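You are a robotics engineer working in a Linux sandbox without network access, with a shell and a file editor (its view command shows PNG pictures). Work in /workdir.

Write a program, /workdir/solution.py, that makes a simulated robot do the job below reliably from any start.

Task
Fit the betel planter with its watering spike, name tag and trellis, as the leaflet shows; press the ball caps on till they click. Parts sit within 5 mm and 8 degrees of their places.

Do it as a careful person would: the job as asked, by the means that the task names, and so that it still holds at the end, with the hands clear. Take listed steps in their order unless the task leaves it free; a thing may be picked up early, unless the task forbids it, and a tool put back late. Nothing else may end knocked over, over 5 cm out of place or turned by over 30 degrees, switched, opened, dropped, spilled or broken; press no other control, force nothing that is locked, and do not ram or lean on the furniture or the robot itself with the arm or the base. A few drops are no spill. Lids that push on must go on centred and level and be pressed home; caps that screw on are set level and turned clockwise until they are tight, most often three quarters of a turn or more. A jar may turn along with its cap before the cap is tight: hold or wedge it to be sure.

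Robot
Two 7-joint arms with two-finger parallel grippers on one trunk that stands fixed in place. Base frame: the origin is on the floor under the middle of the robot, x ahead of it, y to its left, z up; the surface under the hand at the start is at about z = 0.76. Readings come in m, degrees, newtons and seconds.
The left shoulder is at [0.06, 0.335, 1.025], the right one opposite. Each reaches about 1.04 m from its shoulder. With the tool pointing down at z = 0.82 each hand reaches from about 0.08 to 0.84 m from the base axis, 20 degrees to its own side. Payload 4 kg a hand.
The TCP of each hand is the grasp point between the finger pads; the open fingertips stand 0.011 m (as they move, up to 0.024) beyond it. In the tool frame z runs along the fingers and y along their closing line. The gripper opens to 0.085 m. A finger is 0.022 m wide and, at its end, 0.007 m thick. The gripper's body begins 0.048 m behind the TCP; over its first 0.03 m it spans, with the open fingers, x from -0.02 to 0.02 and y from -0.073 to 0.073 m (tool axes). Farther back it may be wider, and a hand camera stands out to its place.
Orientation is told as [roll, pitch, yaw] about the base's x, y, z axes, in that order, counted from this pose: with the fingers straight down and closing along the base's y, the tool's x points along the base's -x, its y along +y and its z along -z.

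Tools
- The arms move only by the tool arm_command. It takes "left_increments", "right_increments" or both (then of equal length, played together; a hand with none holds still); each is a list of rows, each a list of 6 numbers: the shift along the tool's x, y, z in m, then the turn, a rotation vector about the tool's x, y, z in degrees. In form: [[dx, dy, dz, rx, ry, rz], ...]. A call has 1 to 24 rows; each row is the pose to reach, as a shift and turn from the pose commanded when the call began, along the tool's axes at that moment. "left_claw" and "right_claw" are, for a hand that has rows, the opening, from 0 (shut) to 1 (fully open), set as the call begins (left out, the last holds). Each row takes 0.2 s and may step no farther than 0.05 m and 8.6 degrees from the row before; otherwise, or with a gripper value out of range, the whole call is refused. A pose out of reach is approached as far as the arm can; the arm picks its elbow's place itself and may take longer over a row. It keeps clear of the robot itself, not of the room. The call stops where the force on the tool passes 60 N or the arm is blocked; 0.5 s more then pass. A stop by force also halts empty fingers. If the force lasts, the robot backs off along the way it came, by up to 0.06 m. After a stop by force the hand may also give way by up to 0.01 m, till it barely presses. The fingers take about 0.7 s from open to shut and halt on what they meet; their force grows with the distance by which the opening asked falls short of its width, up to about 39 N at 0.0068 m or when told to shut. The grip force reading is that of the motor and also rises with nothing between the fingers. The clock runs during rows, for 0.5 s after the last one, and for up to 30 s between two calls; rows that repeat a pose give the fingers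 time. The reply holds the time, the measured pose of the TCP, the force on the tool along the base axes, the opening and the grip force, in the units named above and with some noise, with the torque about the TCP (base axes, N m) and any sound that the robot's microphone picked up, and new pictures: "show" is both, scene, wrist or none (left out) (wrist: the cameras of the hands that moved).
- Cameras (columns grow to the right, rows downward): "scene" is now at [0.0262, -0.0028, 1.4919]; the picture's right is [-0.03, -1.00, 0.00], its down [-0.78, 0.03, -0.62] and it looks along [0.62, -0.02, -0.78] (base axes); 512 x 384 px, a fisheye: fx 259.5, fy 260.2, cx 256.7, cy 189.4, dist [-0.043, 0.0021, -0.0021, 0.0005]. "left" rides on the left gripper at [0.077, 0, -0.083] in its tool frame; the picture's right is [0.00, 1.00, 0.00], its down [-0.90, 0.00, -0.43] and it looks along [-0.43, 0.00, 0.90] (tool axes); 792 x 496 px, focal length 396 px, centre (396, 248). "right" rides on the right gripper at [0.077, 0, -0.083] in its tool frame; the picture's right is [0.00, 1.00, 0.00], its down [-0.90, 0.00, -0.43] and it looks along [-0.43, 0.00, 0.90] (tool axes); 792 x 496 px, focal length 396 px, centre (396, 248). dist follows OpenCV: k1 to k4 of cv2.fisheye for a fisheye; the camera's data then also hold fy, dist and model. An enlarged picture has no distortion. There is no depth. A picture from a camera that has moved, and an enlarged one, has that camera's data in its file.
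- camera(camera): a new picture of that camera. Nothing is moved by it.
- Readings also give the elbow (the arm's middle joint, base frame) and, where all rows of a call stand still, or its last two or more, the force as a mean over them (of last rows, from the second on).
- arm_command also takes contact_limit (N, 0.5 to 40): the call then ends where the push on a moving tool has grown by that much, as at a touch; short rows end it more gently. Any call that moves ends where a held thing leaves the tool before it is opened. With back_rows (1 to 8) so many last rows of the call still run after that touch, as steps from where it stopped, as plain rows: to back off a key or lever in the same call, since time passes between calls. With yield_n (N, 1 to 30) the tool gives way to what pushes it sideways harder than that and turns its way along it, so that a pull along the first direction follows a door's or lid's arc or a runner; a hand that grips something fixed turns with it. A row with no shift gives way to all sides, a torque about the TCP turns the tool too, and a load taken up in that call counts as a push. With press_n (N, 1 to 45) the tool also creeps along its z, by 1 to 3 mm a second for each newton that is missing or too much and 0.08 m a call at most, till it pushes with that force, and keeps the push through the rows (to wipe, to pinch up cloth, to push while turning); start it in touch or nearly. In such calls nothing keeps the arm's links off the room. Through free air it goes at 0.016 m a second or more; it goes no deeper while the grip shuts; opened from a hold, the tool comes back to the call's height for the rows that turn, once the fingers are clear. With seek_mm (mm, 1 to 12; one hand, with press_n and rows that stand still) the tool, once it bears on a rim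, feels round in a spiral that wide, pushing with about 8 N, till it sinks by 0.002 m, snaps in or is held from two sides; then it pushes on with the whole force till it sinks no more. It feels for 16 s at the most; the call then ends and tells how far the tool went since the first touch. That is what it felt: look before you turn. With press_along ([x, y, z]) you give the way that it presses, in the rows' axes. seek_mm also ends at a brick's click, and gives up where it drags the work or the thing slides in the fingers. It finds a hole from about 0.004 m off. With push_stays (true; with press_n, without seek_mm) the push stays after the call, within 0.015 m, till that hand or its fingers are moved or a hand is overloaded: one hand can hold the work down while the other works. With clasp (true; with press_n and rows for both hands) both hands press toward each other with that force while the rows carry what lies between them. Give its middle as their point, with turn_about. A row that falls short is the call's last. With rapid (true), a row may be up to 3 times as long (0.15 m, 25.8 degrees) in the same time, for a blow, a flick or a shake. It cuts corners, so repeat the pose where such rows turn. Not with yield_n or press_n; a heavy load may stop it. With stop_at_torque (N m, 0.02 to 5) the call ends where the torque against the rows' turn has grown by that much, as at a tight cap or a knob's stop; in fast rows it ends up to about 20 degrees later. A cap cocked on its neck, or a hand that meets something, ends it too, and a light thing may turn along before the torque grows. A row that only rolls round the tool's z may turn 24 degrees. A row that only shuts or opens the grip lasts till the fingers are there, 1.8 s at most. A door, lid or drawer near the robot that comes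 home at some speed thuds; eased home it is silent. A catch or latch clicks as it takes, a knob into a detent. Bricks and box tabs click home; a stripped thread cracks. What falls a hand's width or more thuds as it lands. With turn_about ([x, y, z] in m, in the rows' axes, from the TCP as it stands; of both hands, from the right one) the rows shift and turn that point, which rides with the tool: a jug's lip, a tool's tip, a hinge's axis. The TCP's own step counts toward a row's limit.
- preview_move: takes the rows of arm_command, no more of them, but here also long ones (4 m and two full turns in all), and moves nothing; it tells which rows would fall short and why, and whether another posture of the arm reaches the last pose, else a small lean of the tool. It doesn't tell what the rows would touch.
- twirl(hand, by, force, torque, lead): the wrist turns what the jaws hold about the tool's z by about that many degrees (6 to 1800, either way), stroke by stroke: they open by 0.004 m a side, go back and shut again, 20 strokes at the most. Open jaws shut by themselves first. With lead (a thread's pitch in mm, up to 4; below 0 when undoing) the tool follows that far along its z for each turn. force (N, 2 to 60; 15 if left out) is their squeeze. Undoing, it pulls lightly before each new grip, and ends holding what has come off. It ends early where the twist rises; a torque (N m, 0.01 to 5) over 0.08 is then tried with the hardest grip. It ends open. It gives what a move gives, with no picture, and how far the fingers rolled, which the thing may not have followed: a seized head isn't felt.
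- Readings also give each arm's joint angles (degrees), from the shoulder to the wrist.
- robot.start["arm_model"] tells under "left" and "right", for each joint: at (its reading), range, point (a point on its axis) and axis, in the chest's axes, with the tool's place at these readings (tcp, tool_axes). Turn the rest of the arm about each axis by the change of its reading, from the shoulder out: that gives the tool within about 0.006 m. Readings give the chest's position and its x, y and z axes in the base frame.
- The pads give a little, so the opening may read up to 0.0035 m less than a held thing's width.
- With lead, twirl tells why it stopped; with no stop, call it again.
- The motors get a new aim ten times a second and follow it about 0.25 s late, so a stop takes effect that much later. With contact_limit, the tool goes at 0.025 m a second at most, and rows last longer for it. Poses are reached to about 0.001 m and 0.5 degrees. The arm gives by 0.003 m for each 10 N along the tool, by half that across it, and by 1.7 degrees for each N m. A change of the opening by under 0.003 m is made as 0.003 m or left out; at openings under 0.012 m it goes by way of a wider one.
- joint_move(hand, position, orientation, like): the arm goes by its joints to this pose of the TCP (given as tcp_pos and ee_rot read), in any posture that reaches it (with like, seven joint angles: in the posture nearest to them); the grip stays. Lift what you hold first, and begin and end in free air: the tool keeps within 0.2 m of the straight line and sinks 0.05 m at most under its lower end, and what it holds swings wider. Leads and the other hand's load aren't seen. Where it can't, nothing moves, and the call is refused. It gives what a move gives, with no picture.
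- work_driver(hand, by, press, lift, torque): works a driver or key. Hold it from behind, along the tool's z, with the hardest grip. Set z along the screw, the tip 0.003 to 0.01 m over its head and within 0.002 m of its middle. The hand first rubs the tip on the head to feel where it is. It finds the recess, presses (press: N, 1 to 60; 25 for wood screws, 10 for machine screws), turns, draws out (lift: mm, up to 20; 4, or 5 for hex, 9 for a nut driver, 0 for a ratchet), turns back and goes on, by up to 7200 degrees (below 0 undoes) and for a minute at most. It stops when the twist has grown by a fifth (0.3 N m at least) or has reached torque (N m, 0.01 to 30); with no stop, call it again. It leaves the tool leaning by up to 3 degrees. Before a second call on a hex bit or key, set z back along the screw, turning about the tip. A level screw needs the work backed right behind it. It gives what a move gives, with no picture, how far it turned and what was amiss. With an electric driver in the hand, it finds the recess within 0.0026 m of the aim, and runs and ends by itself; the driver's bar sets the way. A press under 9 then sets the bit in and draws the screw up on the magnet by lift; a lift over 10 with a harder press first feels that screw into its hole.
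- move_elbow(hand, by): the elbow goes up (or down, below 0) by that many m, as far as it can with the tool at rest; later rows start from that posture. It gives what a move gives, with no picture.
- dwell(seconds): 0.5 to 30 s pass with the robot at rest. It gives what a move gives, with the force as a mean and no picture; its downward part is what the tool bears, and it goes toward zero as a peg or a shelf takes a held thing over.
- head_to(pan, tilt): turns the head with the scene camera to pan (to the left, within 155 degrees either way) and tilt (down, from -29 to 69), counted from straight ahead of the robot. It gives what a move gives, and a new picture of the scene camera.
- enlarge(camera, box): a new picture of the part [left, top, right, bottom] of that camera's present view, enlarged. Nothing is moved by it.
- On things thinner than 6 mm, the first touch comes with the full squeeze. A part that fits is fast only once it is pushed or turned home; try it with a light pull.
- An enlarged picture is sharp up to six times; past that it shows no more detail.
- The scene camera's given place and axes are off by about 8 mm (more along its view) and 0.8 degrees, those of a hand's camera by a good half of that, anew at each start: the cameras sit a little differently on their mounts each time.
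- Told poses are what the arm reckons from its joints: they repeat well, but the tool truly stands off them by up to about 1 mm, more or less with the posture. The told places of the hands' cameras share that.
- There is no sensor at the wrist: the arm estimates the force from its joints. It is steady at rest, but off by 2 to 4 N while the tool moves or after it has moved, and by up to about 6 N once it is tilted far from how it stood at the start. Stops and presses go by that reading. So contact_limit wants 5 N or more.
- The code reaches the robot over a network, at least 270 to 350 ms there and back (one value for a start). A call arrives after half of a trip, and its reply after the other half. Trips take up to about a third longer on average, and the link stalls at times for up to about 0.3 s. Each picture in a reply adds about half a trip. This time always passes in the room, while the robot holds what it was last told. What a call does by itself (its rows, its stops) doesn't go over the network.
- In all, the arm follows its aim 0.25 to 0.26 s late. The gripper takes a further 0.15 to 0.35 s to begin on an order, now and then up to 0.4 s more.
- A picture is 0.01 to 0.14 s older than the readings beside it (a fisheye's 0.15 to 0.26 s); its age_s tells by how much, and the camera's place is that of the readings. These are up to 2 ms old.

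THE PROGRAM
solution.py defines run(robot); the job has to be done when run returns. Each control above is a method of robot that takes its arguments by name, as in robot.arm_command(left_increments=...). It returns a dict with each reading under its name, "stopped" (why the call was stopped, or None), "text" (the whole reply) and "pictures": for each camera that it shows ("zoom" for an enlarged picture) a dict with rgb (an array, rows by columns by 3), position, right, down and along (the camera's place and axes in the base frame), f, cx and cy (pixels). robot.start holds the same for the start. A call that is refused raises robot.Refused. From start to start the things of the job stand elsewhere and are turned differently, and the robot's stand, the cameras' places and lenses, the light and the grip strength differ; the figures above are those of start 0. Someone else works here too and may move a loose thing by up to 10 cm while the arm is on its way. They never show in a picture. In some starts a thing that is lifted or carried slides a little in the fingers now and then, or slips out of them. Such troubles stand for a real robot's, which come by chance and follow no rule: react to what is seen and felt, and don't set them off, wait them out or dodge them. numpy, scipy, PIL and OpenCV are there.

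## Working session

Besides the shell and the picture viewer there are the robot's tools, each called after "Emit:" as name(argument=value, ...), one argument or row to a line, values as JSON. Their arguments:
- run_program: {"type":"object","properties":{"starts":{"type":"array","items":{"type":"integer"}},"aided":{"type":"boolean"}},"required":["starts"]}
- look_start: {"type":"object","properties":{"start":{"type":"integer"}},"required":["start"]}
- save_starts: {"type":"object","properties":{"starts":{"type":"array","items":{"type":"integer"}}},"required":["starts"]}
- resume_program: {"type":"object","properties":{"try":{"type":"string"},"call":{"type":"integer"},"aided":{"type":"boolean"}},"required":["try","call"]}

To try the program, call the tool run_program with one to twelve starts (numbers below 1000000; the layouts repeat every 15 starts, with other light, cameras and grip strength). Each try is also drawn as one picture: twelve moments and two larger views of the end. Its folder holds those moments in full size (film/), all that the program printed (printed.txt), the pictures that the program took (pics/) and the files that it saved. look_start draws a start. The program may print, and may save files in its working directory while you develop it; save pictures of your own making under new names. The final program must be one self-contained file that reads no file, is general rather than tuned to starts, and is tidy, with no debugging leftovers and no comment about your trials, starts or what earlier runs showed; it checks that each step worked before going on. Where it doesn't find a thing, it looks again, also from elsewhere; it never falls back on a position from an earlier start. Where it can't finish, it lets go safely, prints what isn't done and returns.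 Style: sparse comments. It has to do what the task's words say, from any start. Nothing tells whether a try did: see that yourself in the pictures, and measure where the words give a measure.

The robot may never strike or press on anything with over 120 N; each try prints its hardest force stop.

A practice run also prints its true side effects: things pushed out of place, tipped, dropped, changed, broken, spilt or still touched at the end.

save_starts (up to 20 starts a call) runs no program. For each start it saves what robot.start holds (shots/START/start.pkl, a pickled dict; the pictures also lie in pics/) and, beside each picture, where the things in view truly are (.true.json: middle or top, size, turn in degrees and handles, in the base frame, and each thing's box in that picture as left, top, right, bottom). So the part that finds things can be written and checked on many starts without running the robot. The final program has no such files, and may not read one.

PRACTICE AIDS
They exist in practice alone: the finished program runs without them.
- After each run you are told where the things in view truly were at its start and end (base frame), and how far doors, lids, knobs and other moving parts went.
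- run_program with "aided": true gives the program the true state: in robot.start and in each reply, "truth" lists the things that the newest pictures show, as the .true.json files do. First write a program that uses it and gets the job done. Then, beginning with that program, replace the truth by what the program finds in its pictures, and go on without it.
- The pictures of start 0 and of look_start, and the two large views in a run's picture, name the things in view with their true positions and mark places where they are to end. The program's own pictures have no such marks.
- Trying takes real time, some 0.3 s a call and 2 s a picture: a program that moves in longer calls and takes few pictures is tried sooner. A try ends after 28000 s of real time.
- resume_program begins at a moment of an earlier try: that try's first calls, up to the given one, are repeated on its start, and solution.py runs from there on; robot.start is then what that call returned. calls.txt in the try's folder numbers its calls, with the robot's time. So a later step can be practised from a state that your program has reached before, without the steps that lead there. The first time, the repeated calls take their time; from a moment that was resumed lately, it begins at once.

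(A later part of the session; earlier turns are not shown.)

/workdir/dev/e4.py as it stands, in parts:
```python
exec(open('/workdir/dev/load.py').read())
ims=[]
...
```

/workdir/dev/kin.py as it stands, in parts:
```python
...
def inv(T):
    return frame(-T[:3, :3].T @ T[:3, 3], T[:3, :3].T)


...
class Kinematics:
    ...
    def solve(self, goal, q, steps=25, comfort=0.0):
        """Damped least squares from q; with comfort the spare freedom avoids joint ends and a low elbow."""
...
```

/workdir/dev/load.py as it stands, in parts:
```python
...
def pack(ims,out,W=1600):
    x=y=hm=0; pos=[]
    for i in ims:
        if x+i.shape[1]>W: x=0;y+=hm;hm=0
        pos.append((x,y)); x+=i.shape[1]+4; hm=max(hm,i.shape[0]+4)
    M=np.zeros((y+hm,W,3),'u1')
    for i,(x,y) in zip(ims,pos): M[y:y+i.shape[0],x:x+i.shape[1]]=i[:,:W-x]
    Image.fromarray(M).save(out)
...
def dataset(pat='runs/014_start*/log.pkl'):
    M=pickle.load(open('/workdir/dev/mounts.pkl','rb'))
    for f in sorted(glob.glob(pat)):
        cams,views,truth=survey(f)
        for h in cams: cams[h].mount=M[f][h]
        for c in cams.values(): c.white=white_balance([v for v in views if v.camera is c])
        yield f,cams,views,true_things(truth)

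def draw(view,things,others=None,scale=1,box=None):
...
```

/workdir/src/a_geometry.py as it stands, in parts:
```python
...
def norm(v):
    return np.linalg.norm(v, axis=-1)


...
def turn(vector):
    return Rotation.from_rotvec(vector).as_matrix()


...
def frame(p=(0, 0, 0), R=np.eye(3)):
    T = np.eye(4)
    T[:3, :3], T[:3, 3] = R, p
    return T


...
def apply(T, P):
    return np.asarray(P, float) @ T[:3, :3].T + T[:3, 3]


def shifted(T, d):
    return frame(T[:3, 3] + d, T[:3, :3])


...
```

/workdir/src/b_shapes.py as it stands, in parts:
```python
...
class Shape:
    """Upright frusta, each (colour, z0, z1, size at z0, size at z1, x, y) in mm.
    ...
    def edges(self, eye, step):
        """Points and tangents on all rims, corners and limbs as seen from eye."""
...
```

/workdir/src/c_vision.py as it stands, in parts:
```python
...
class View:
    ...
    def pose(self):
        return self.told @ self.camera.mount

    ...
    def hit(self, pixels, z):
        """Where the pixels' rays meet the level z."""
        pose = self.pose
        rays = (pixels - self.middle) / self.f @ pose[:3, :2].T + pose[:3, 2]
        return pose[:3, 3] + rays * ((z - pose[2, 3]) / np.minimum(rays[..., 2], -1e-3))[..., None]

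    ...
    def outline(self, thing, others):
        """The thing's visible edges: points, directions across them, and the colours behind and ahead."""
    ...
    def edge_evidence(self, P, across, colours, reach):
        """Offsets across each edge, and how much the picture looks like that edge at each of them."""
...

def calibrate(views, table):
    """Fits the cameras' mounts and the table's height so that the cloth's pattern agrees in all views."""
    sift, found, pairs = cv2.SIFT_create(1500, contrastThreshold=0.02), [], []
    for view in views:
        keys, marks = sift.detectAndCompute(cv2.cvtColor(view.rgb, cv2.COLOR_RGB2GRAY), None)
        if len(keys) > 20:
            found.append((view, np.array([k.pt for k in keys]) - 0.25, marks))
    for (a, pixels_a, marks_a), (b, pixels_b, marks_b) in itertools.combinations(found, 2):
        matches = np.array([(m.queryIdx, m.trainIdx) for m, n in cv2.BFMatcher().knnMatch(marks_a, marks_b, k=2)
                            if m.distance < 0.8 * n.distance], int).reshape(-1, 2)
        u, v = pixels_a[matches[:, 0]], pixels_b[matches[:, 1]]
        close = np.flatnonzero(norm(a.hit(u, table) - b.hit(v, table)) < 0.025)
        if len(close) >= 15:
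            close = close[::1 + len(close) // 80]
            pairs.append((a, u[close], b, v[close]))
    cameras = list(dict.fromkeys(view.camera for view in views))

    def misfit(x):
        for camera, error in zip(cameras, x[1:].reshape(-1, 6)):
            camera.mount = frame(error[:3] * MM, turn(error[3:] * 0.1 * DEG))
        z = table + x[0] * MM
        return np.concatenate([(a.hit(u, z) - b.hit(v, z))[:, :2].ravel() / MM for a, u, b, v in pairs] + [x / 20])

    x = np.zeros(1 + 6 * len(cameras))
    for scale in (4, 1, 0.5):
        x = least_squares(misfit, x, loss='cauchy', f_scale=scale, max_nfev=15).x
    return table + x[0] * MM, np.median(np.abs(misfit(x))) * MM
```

View /workdir/pics/m.png

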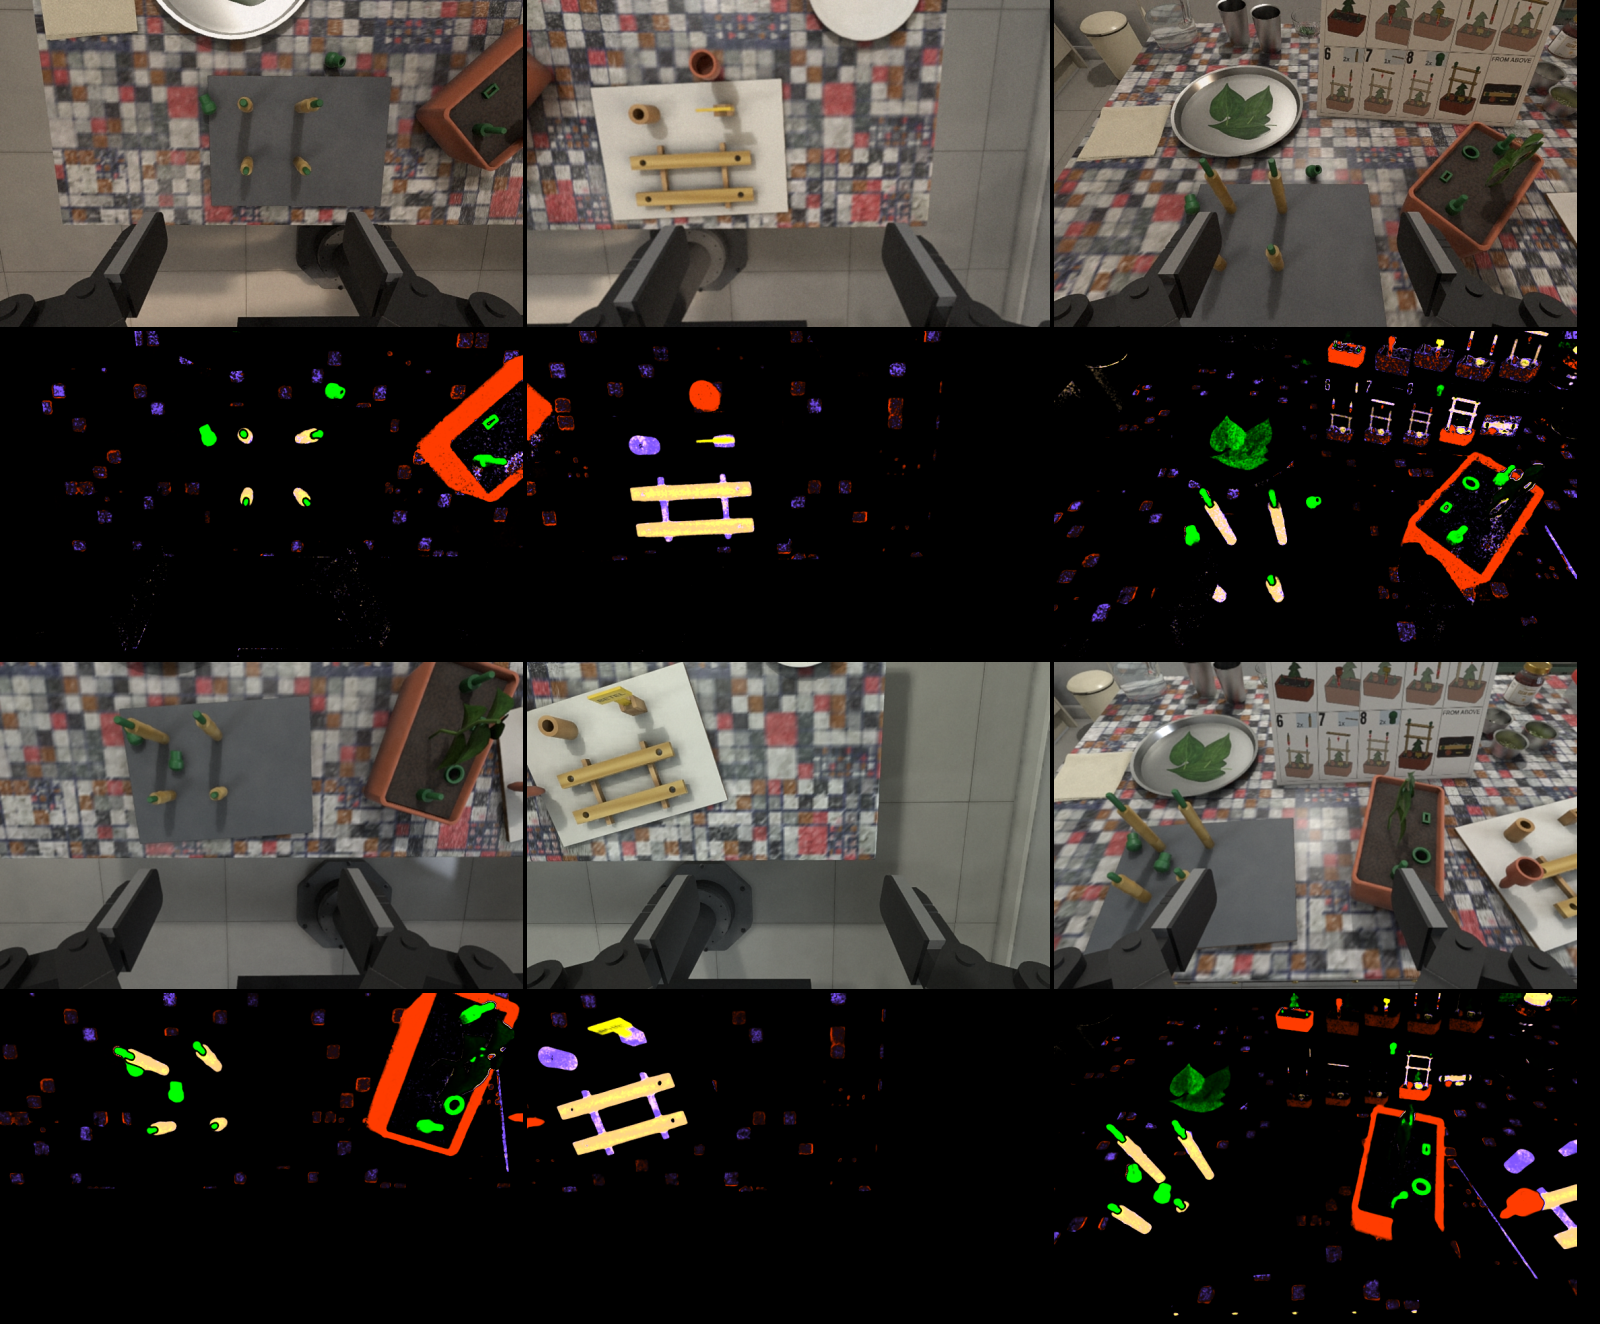

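```bash
cd /workdir && cat > dev/e5.py <<'E'
exec(open('/workdir/dev/load.py').read())
src=open('src/c_vision.py').read()
a=src.index('def calibrate'); b=src.index('    def misfit')
exec(src[a:b].replace('def calibrate','def getpairs')+'    return pairs\n')
for f,cams,views,things in dataset():
    pairs=getpairs(views,0.76); cl=list(cams.values()); told={v:v.told.copy() for v in views}
    def mis(x,mode):
        for c,e in zip(cl,x[1:13].reshape(-1,6)): c.mount=frame(e[:3]*MM,turn(e[3:]*0.1*DEG))
        for i,v in enumerate(views):
            k=cl.index(v.camera); v.f=395.9+(x[13+k] if mode in(1,) else 0)
            v.told=told[v].copy()
            if mode==2 and k: v.told=shifted(told[v],x[15:18]*MM)
            if mode==3: v.told=frame(told[v][:3,3]+x[18+6*i:21+6*i]*MM,turn(x[21+6*i:24+6*i]*0.1*DEG)@told[v][:3,:3])
        z=0.76+x[0]*MM
        return np.concatenate([(a.hit(u,z)-b.hit(v,z))[:,:2].ravel()/MM for a,u,b,v in pairs]+[x[:18]/20,x[18:]*2])
    for mode in range(4 if f[14] in '16' else 3):
        x=np.zeros(18+(6*len(views) if mode==3 else 0))
        for s in (4,1,0.5): x=least_squares(mis,x,loss='cauchy',f_scale=s,max_nfev=15,args=(mode,)).x
        print(f[9:16],mode,round(np.median(np.abs(mis(x,mode))),2),x[:18])
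        if mode==3: print(x[18:].reshape(-1,6)[[0,2,4,6,8,10,12,1,3,5,7,9,11,13]])
E
python dev/e5.py; python - <<'E'
import pickle
l=pickle.load(open('/workdir/runs/007_start0/log.pkl','rb')); print(type(l),len(l)); 
for x in (l.items() if isinstance(l,dict) else l): print([ (y if isinstance(y,str) else type(y).__name__) for y in x])
E
```

```text
start0/ 0 0.34 [ 0.32  3.    0.58 -2.4  -2.21 -1.53 -0.68  1.28  4.53 -3.24 -3.95  5.26  0.18  0.    0.    0.    0.    0.  ]
start0/ 1 0.34 [ 0.25  3.03  0.46 -3.42 -2.34 -1.57 -0.68  1.3   4.44 -4.03 -4.03  5.22  0.17  0.95  0.79  0.    0.    0.  ]
start0/ 2 0.33 [-0.04  3.08  0.49 -2.64 -2.23 -1.6  -0.69  1.32  4.5  -3.44 -3.94  5.23  0.2  -0.    0.    0.01 -0.62 -0.19]
start1/ 0 0.5 [-0.27  1.27 -0.52 -6.95  2.89  7.3  -1.53  0.43 -3.72  5.1   4.1   4.81  6.74  0.    0.    0.    0.    0.  ]
start1/ 1 0.5 [-0.23  1.3  -0.33 -5.78  3.13  7.27 -1.52  0.4  -3.79  4.37  3.99  4.83  6.79 -1.11  0.63  0.    0.    0.  ]
start1/ 2 0.44 [-0.27  1.22 -0.7  -6.28  2.67  7.26 -0.83  0.55 -3.23  5.17  4.31  4.55  7.54  0.   -0.   -0.76  1.16 -1.17]
start1/ 3 0.33 [-0.36  1.01 -0.7  -6.54  2.74  7.51 -1.08  0.55 -3.67  5.55  4.2   4.8   6.58 -0.   -0.    0.    0.    0.  ]
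[[-0.01 -0.    0.09 -0.14 -0.34 -0.12]
 [ 0.05 -0.15  0.11  0.05 -0.28 -0.07]
 [ 0.04 -0.14  0.03 -0.   -0.17 -0.04]
 [-0.16 -0.06 -0.28 -0.08 -0.32  0.03]
 [ 0.17  0.12  0.12 -0.02 -0.17 -0.09]
 [-0.05 -0.22  0.07  0.01  0.03  0.16]
 [ 0.05 -0.06 -0.23 -0.01 -0.35  0.12]
 [ 0.05  0.17  0.13  0.28  0.57  0.03]
 [-0.36  0.07  0.23  0.05  0.27  0.  ]
 [-0.1   0.08  0.12  0.09 -0.01  0.06]
 [ 0.24  0.01 -0.3   0.06  0.01 -0.3 ]
 [-0.73  0.08 -0.1   1.42  0.08  0.14]
 [ 0.01 -0.02 -0.42  0.82  0.5   0.05]
 [ 0.03  0.05 -0.32  0.58  0.08  0.03]]
start10 0 0.39 [ 0.04 -2.8   1.52 -5.98 -7.34 -3.65 -3.13 -0.4   0.13  8.87  3.79 -0.85 -1.09  0.    0.    0.    0.    0.  ]
start10 1 0.37 [ 0.04 -2.8   1.65 -4.64 -7.18 -3.67 -3.11 -0.38 -0.15  7.13  3.41 -0.87 -1.06 -1.23  1.66  0.    0.    0.  ]
start10 2 0.36 [-0.74 -2.82  1.33 -5.96 -7.39 -3.64 -3.05 -0.48  0.28  8.3   3.91 -0.77 -0.95  0.   -0.   -0.   -0.75 -0.9 ]
start10 3 0.23 [-0.17 -2.93  1.46 -5.99 -7.4  -3.6  -3.07 -0.78 -0.01  9.31  3.79 -0.44 -0.85  0.    0.   -0.   -0.    0.  ]
[[ 0.04 -0.02  0.22  0.11  0.16  0.06]
 [-0.08 -0.09  0.03  0.39 -0.04 -0.01]
 [ 0.08 -0.03  0.    0.24 -0.07 -0.05]
 [-0.14  0.06 -0.13 -0.12  0.17  0.11]
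 [ 0.1   0.05  0.28  0.13 -0.15 -0.01]
 [-0.06 -0.24 -0.01  0.09 -0.13  0.18]
 [ 0.26 -0.08 -0.12 -0.03  0.05 -0.06]
 [-0.01 -0.1  -0.04 -0.32 -0.01 -0.3 ]
 [-0.07  0.22 -0.17  0.28  0.07  0.11]
 [ 0.24  0.05  0.06  0.02  0.14 -0.04]
 [-0.12  0.16 -0.18  0.52  0.44 -0.06]
 [ 0.07  0.13 -0.68 -0.11  0.55  0.12]
 [-0.13 -0.03  0.22 -0.33 -0.04 -0.07]
 [-0.01 -0.05  0.14 -0.14  0.03  0.07]]
start11 0 0.47 [ 0.02  2.16  3.5   2.55  3.45  1.58  2.03 -1.51  0.   -4.91 -1.99  1.06  2.14  0.    0.    0.    0.    0.  ]
start11 1 0.47 [ 0.02  2.21  3.36  1.48  3.24  1.5   2.02 -1.42  0.38 -3.03 -1.48  0.98  2.11  0.99 -1.7   0.    0.    0.  ]
start11 2 0.38 [ 0.23  2.16  3.34  2.87  3.28  1.63  1.01 -1.37  0.08 -4.93 -1.77  1.02  0.75  0.   -0.    1.47  0.17  0.32]
start11 3 0.2 [ 0.2   2.21  3.56  3.63  2.37  1.05  0.66 -1.35  0.35 -4.58 -1.46  0.96  0.47 -0.   -0.    0.    0.   -0.  ]
[[-0.06  0.    0.48 -0.15  2.82 -0.15]
 [-0.41 -0.05  0.67 -0.56  2.81  0.14]
 [-0.05 -0.48  0.1  -1.99  2.48  0.06]
 [-0.08 -0.37 -0.16 -1.9   0.   -0.13]
 [ 0.04 -0.   -0.13 -1.08  0.79 -0.33]
 [-0.05  0.03 -0.45 -0.85  0.68 -0.03]
 [-0.09  0.04 -0.05  0.17  0.65  0.02]
 [ 0.25 -0.01 -0.11  0.1  -0.07 -0.  ]
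 [ 0.14  0.14  0.16 -0.09 -0.07 -0.09]
 [ 0.05  0.21  0.05  0.01 -0.12  0.2 ]
 [ 0.   -0.05  0.05 -0.05 -0.42  0.03]
 [ 0.07  0.11  0.39 -0.26  0.03 -0.07]
 [-0.11  0.02 -0.13  0.16 -0.15 -0.04]
 [ 0.21 -0.1  -0.03  0.31 -0.25 -0.12]]
start4/ 0 0.33 [-0.22 -2.4  -5.55  6.    0.16  0.81 -0.79  0.04 -5.06  1.26 -1.43  1.61 -2.28  0.    0.    0.    0.    0.  ]
start4/ 1 0.33 [-0.25 -2.42 -5.71  4.61 -0.05  0.84 -0.82 -0.   -4.89  2.16 -1.19  1.67 -2.32  1.3  -0.8   0.    0.    0.  ]
start4/ 2 0.33 [ 0.04 -2.41 -5.49  6.01  0.17  0.81 -0.85  0.02 -5.08  1.46 -1.44  1.63 -2.34 -0.   -0.    0.02  0.32  0.26]
start5/ 0 0.43 [ 0.44  0.14  1.05  1.14 -0.49  4.53  1.88 -2.54  1.11  5.79 -1.15  0.59 -3.66  0.    0.    0.    0.    0.  ]
start5/ 1 0.43 [ 0.48  0.14  1.2   2.94 -0.29  4.53  1.9  -2.55  1.    4.69 -1.31  0.59 -3.63 -1.66  0.92  0.    0.    0.  ]
start5/ 2 0.41 [-0.09  0.23  0.89  1.17 -0.56  4.36  2.43 -2.64  1.17  5.32 -1.18  0.62 -3.05 -0.   -0.   -0.52 -0.47 -0.69]
start6/ 0 0.65 [ 0.46  4.19  1.19 -5.74  1.32  5.26  1.73  0.93 -0.96 -3.08  1.41 -5.79  1.74  0.    0.    0.    0.    0.  ]
start6/ 1 0.63 [ 0.49  4.14  0.93 -9.38  0.93  5.3   1.71  0.74 -0.52  0.5   2.04 -5.59  1.58  3.11 -3.38  0.    0.    0.  ]
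start6/ 2 0.5 [ 0.82  4.02  1.28 -6.1   1.42  5.51 -0.03  0.88 -1.16 -2.78  1.37 -5.65  0.99  0.    0.    1.53 -0.43  1.03]
start6/ 3 0.23 [ 0.01  4.56  1.49 -6.93  1.47  4.19  0.96  0.98 -0.51 -2.63  1.69 -5.99  1.82  0.   -0.    0.   -0.   -0.  ]
[[ 0.03 -0.43  0.31  2.57  0.84 -0.16]
 [ 0.03  0.02 -0.01  2.6   0.56  0.03]
 [-0.04 -0.35  0.12  0.98  0.94  0.07]
 [ 0.02 -0.22 -0.04 -0.11  0.15  0.16]
 [-0.11  0.39 -0.7   0.17 -0.02 -0.76]
 [ 0.41 -0.3  -1.21  0.27  1.25 -0.  ]
 [-0.1  -0.01 -0.51  0.99  1.17  0.63]
 [-0.02  0.14 -0.05  0.42 -0.25 -0.09]
 [ 0.18  0.07  0.06 -0.15  3.13  0.3 ]
 [-0.2   0.37  0.09  0.87 -0.02  0.04]
 [-0.06 -0.17 -0.16  0.12 -0.06 -0.17]
 [-0.03  0.27  0.07  0.06 -0.19 -0.18]
 [ 0.41  0.02 -0.12  0.04  0.02  0.06]
 [ 0.01  0.03  0.26  0.37  0.03  0.13]]
start7/ 0 0.39 [-0.31 -4.13 -0.67 -4.83 -1.22 -2.31  1.16  1.65  0.07  4.11 -2.43 -0.88  1.55  0.    0.    0.    0.    0.  ]
start7/ 1 0.39 [-0.38 -4.13 -0.68 -4.52 -1.21 -2.32  1.19  1.64 -0.24  2.17 -2.8  -0.86  1.56 -0.25  1.76  0.    0.    0.  ]
start7/ 2 0.37 [-0.2  -4.17 -0.72 -4.53 -1.29 -2.25  0.89  1.67  0.2   4.21 -2.36 -0.9   1.16 -0.   -0.    0.41  0.61 -0.29]
start8/ 0 0.38 [ 0.55  1.38  4.4   0.04 -1.07  1.21  3.98 -0.92 -0.26  6.19  4.09  0.2  -3.65  0.    0.    0.    0.    0.  ]
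start8/ 1 0.37 [ 0.53  1.32  4.47  1.1  -0.96  1.27  4.   -0.93 -0.41  4.17  3.86  0.19 -3.61 -0.89  1.9   0.    0.    0.  ]
start8/ 2 0.31 [-0.3   1.37  4.1   0.04 -1.2   1.16  4.81 -1.07 -0.07  5.72  4.21  0.32 -2.9  -0.   -0.   -0.74 -0.76 -1.02]
<class 'dict'> 15
['planter_top', 'tuple']
['socket_top', 'tuple']
['slot_top', 'tuple']
['cap_top', 'tuple']
['planter_side', 'tuple']
['peg_side', 'tuple']
['canes_side', 'tuple']
['long_pin', 'tuple']
['short_pin', 'tuple']
['rungs_top', 'tuple']
['rung_hole', 'tuple']
['holder_top', 'tuple']
['tag_back', 'tuple']
['spike_side', 'tuple']
['tag_side', 'tuple']
```

```bash
cd /workdir && cat > dev/e6.py <<'E'
exec(open('/workdir/dev/load.py').read())
l=pickle.load(open('runs/007_start0/log.pkl','rb'))
f,cams,views,things=next(dataset('runs/014_start0/log.pkl'))
V={}
for k,v in l.items():
    h=v[0]
    V[k]=[View(p,cams[h],frame([0,0,5]),0.085) for p in v[1:] if isinstance(p,dict) and 'rgb' in p]
allv=[v for k in V for v in V[k]]
for t in things:
    if t.kind=='plant': continue
    c=t.centre; s=fit(t,allv,things,(3,3,3,.1,.1,2) if not t.tilt else (5,5,2,5,5,10),reach=3*MM); print(t.kind,round(s,2),(t.centre-c)*1e3)
ims=[draw(V[k][-1],[t for t in things if t.kind!='plant'],things) for k in sys.argv[1:]]
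pack(ims,'pics/m.png')
E
python dev/e6.py planter_top planter_side rungs_top spike_side tag_back holder_top
```

```text
planter 0.56 [-0.74 -0.48  0.83]
long cane 0.96 [ 0.4   0.02 -0.21]
rung 0.66 [-0.17 -0.93  0.1 ]
short cane 0.97 [ 0.18 -0.16 -0.14]
long cane 0.96 [ 0.43 -0.21  0.  ]
rung 0.65 [-0.19 -0.77 -0.11]
short cane 0.93 [1.39 0.23 0.01]
spike 0.46 [ 1.3  -1.47 -1.3 ]
tag 0.96 [-0.22 -1.2   0.3 ]
cap 0.75 [-0.41 -0.46 -0.96]
cap 0.0 [0. 0. 0.]
rack 0.38 [ 0.96  1.04 -4.29]
```

View /workdir/pics/m.png

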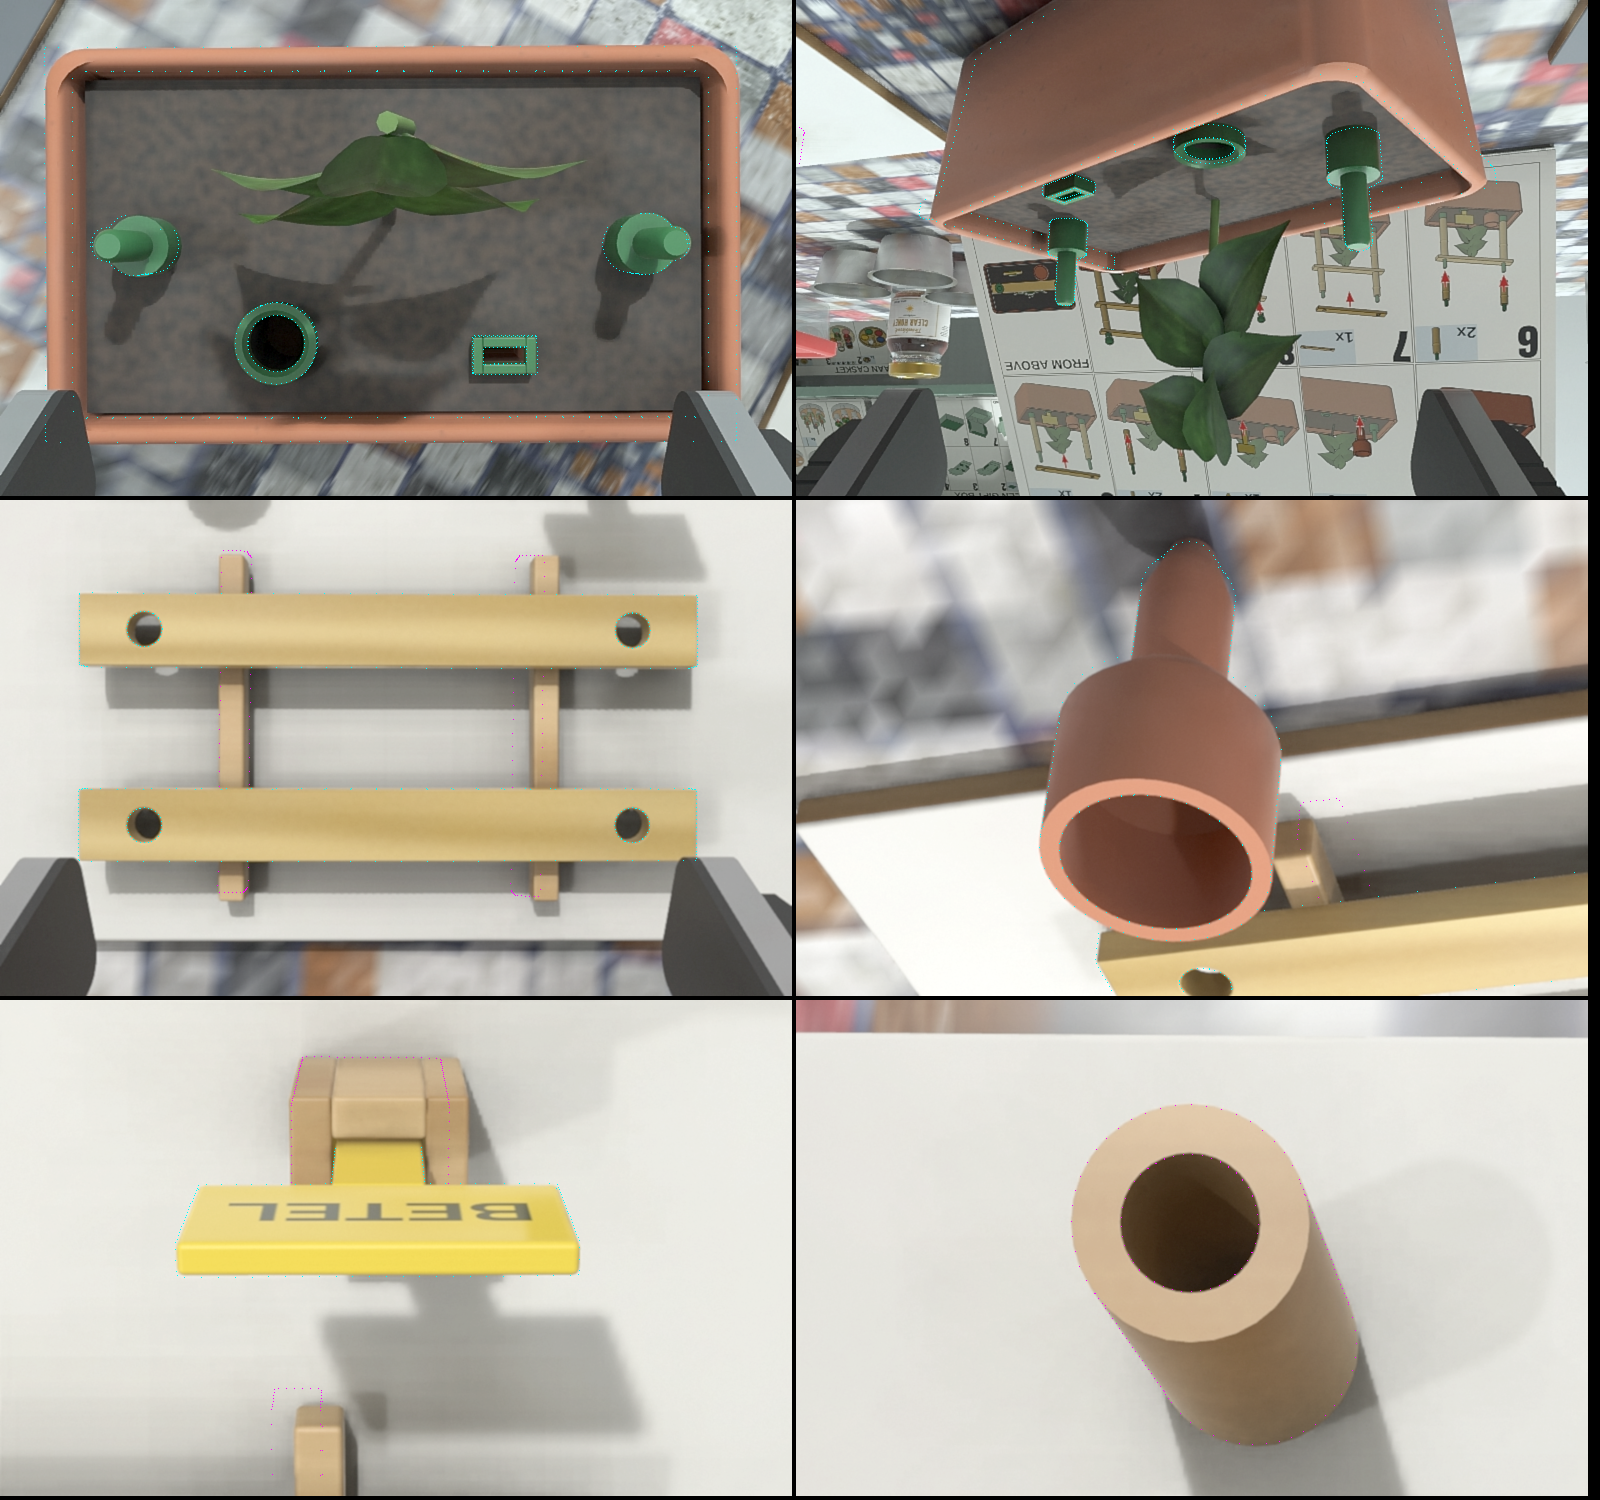

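```bash
cd /workdir && cat > dev/shapefit.py <<'E'
def outline_idx(v,thing,others,step):
    eye=v.eye; P0,t0=thing.shape.edges(apply(inv(thing.pose),eye),step)
    P,a,c=v.outline(thing,others); W=apply(thing.pose,P0)
    idx=np.array([np.argmin(norm(W-p)) for p in P],int)
    return P,a,c,idx,len(P0)
def shapefit(build,x0,cases,its=6,reach=2.5*MM,sig=2.0,slack=(3,3,1,.2,.2,2),only=None):
    x=np.array(x0,float); n=len(x); moved=np.zeros(6*len(cases))
    for it in range(its):
        sh=build(*x); alt=[build(*(x+1e-4*np.eye(n)[k])) for k in range(n)]
        Js,rs,ws=[],[],[]; span=reach*max(0.3,0.75**it)
        for ci,(thing,views,others) in enumerate(cases):
            thing.shape=sh
            for v in views:
                step=max(3*norm(thing.centre-v.eye)/v.f,1.2*MM)
                P,a,c,idx,N=outline_idx(v,thing,[o for o in others if o is not thing],step)
                if len(P)<5: continue
                off,ev,ch=v.edge_evidence(P,a,c,span); e=np.arange(len(P))
                b=(ev*np.exp(-(off/span)**2/2)).argmax(1).clip(1,off.shape[1]-2)
                A,B,C=(ev[e,b+k] for k in(-1,0,1)); found=off[e,b]+((A-C)/np.minimum(2*(A-2*B+C),-1e-6)).clip(-1,1)*(off[:,1]-off[:,0])
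                J=np.zeros((len(P),n+6*len(cases))); eye=apply(inv(thing.pose),v.eye); ok=True
                for k in range(n):
                    Q=alt[k].edges(eye,step)[0]
                    if len(Q)!=N: ok=False;break
                    J[:,k]=((apply(thing.pose,Q[idx])-P)*a).sum(1)/1e-4
                if not ok or np.abs(J).max()>0.01: continue
                J[:,n+6*ci:n+6*ci+6]=np.c_[a*MM,np.cross(P-thing.centre,a)*DEG]
                noise=0.5*norm(P-v.eye)/v.f+0.15*MM
                Js.append(J); rs.append(found); ws.append(np.c_[B/noise**2,np.maximum(noise,span/3)])
        J,r,w=np.vstack(Js),np.concatenate(rs),np.vstack(ws); d=np.zeros(J.shape[1])
        pri=np.r_[np.full(n,sig),np.tile(slack,len(cases))]**-2.0; cur=np.r_[x-x0,moved]
        for _ in range(6):
            W=w[:,0]/(1+((r-J@d)/w[:,1])**2)**2
            H=J.T*W@J+np.diag(pri); d=np.linalg.solve(H,J.T*W@r-pri*cur)
        x+=d[:n]; moved+=d[n:]
        for ci,(thing,_,_) in enumerate(cases):
            s=d[n+6*ci:n+6*ci+6]; R=turn(s[3:]*DEG); c=thing.centre
            thing.pose=frame(c+s[:3]*MM-R@c,R)@thing.pose
    for name,a,b,s in zip(build.__code__.co_varnames,x0,x,np.sqrt(np.diag(np.linalg.inv(H)))): print(f'{name} {a}->{b:.2f}±{s:.2f}',end='; ')
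    print('\nmedian res mm',np.median(np.abs(r-J@d))*1e3,len(r)); return x
E
cat > dev/e7.py <<'E'
exec(open('/workdir/dev/load.py').read()); exec(open('/workdir/dev/shapefit.py').read())
l=pickle.load(open('runs/007_start0/log.pkl','rb'))
D=list(dataset('runs/014_start[048]/log.pkl'))
f,cams,views,things=D[0]
allv=[View(p,cams[v[0]],frame([0,0,5]),0.085) for k,v in l.items() for p in v[1:] if isinstance(p,dict) and 'rgb' in p]
def cases(kind):
    out=[]
    for i,(f,c,vs,th) in enumerate(D):
        for t in th:
            if t.kind==kind: out.append((t,(allv if i==0 else [])+vs[2:],th))
    return out
def planter(bx,by,tx,ty,ix,iy,ox,oy,top,soil,zb,rb,rp,zp,sx,sy,sr,si,sz,lx,ly,la,lb,lc,ld,lz):
    pg=lambda x:(rod(GREEN,soil,zb,rb,x),rod(GREEN,zb,zp-2,rp,x),(GREEN,zp-2,zp,rp,3.3,x,0))
    return Shape((CLAY,0,soil-1,(bx,by),(tx,ty)),rod(OTHER,soil-1,soil,(ix,iy)),
     rod(CLAY,soil-1,top,(ox,(oy-iy)/2),0,(oy+iy)/2),rod(CLAY,soil-1,top,(ox,(oy-iy)/2),0,-(oy+iy)/2),
     rod(CLAY,soil-1,top,((ox-ix)/2,iy),(ox+ix)/2),rod(CLAY,soil-1,top,((ox-ix)/2,iy),-(ox+ix)/2),*pg(75),*pg(-75),
     rod(GREEN,soil,sz,sr,sx,sy),rod(OTHER,sz,sz+.05,si,sx,sy),rod(GREEN,soil,lz,(la,lb),lx,ly),rod(OTHER,lz,lz+.05,(lc,ld),lx,ly))
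shapefit(planter,[95.1,50.1,102.1,57.1,98.1,53.1,104.1,59.1,80.1,74.1,90.05,9.01,4.51,114.5,-35.3,-30.4,12.5,8.7,78.1,35,-34.1,9.75,5.75,6.6,2.6,79.1],cases('planter'),its=8,reach=4*MM,slack=(3,3,.05,.1,.1,2))
def rack(rw,rl,rx,ry,rz,hr,hz,ta,tb,tz,hx,hy,tx,ty):
    return Shape(rod(OTHER,0,8,(150,110)),rod(WOOD,8,rz,(rw,rl),rx,ry),rod(WOOD,8,rz,(rw,rl),-rx,ry),rod(WOOD,8,hz,hr,hx,hy),rod(OTHER,hz,hz+.05,8.7,hx,hy),rod(WOOD,8,tz,(ta,tb),tx,ty))
shapefit(rack,[4.1,54.1,49,-40,20.1,14.5,42.1,11.6,7.6,44.1,-60,65,60,65],cases('rack'),its=8,reach=4*MM,slack=(.1,.1,.05,.1,.1,.1))
def spike(r0,z1,r1,z2,z3,r2,ri):
    return Shape((CLAY,0,z1,r0,r1),rod(CLAY,z1,z2,r1),(CLAY,z2,z3,r1,r2),rod(CLAY,z3,68,r2),rod(OTHER,68,68.05,ri))
shapefit(spike,[3.5,10.1,8.01,32.1,42.1,18.01,15.01],cases('spike'),its=8,slack=(3,3,.3,.2,.2,2))
def cap(r0,z1,z2,r1,z3,r2):
    return Shape(rod(GREEN,0,z1,r0),(GREEN,z1,z2,r0,r1),rod(GREEN,z2,z3,r1),(GREEN,z3,31,r1,r2))
cs=cases('cap')
for t,v,o in cs: print(fit(t,v,o,(5,5,2,15,15,15)),t.pose[:3,2],t.centre)
shapefit(cap,[8.51,12.1,16.1,11.51,25.1,5.01],cs,its=8,slack=(3,3,2,5,5,5))
def lc(r,z,rp,rt): return Shape(rod(BAMBOO,0,z,r),rod(GREEN,z,141,rp),(GREEN,141,143,rp,rt))
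shapefit(lc,[8.51,110.1,4.51,3.31],cases('long cane'),slack=(3,3,.3,.2,.2,2))
def sc(r,z,rp,rt): return Shape(rod(BAMBOO,0,z,r),rod(GREEN,z,87,rp),(GREEN,87,89,rp,rt))
shapefit(sc,[8.51,70.1,4.51,3.31],cases('short cane'),slack=(3,3,.3,.2,.2,2))
E
python dev/e7.py
```

```text
bx 95.1->95.97±0.08; by 50.1->51.19±0.07; tx 102.1->103.56±0.14; ty 57.1->52.76±0.24; ix 98.1->98.22±0.04; iy 53.1->52.18±0.03; ox 104.1->105.13±0.04; oy 59.1->60.05±0.05; top 80.1->82.57±0.06; soil 74.1->74.90±0.06; zb 90.05->89.96±0.08; rb 9.01->8.89±0.02; rp 4.51->4.42±0.02; zp 114.5->114.97±0.07; sx -35.3->-35.97±0.03; sy -30.4->-30.02±0.03; sr 12.5->12.54±0.02; si 8.7->8.63±0.02; sz 78.1->80.03±0.07; lx 35->33.97±0.03; ly -34.1->-33.99±0.03; la 9.75->9.38±0.04; lb 5.75->5.51±0.03; lc 6.6->6.53±0.04; ld 2.6->2.49±0.03; lz 79.1->80.77±0.07; 
median res mm 0.44045170461296196 10769
rw 4.1->3.78±0.03; rl 54.1->54.64±0.04; rx 49->50.08±0.03; ry -40->-40.04±0.07; rz 20.1->17.93±0.16; hr 14.5->14.67±0.02; hz 42.1->44.99±0.11; ta 11.6->12.45±0.02; tb 7.6->8.28±0.05; tz 44.1->37.93±0.12; hx -60->-59.79±0.05; hy 65->65.26±0.07; tx 60->60.25±0.05; ty 65->65.03±0.08; 
median res mm 0.30612644053676213 4392
r0 3.5->3.88±0.10; z1 10.1->11.36±0.23; r1 8.01->7.76±0.05; z2 32.1->30.36±0.35; z3 42.1->44.19±0.11; r2 18.01->17.91±0.03; ri 15.01->14.70±0.03; 
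median res mm 0.19737097343564122 2362
0.8880374431610107 [-0.82  0.57 -0.09] [0.57 0.16 0.78]
0.9638339281082153 [ 0.86 -0.49 -0.09] [0.48 0.41 0.78]
0.9818493723869324 [-0.9   0.43 -0.1 ] [0.57 0.39 0.78]
0.9618610739707947 [ 0.07  0.99 -0.11] [0.58 0.24 0.78]
0.9839144945144653 [-0.26  0.95 -0.18] [0.64 0.23 0.78]
0.9319046139717102 [ 0.82 -0.56 -0.11] [0.49 0.41 0.78]
r0 8.51->8.42±0.04; z1 12.1->11.64±0.18; z2 16.1->15.69±0.09; r1 11.51->11.11±0.04; z3 25.1->25.92±0.07; r2 5.01->4.16±0.17; 
median res mm 0.3082362894585431 2184
r 8.51->8.37±0.02; z 110.1->110.15±0.06; rp 4.51->4.38±0.02; rt 3.31->3.50±0.08; 
median res mm 0.23426805618233748 3714
r 8.51->8.47±0.02; z 70.1->70.13±0.06; rp 4.51->4.41±0.02; rt 3.31->4.13±0.07; 
median res mm 0.2984581066139998 3342
```

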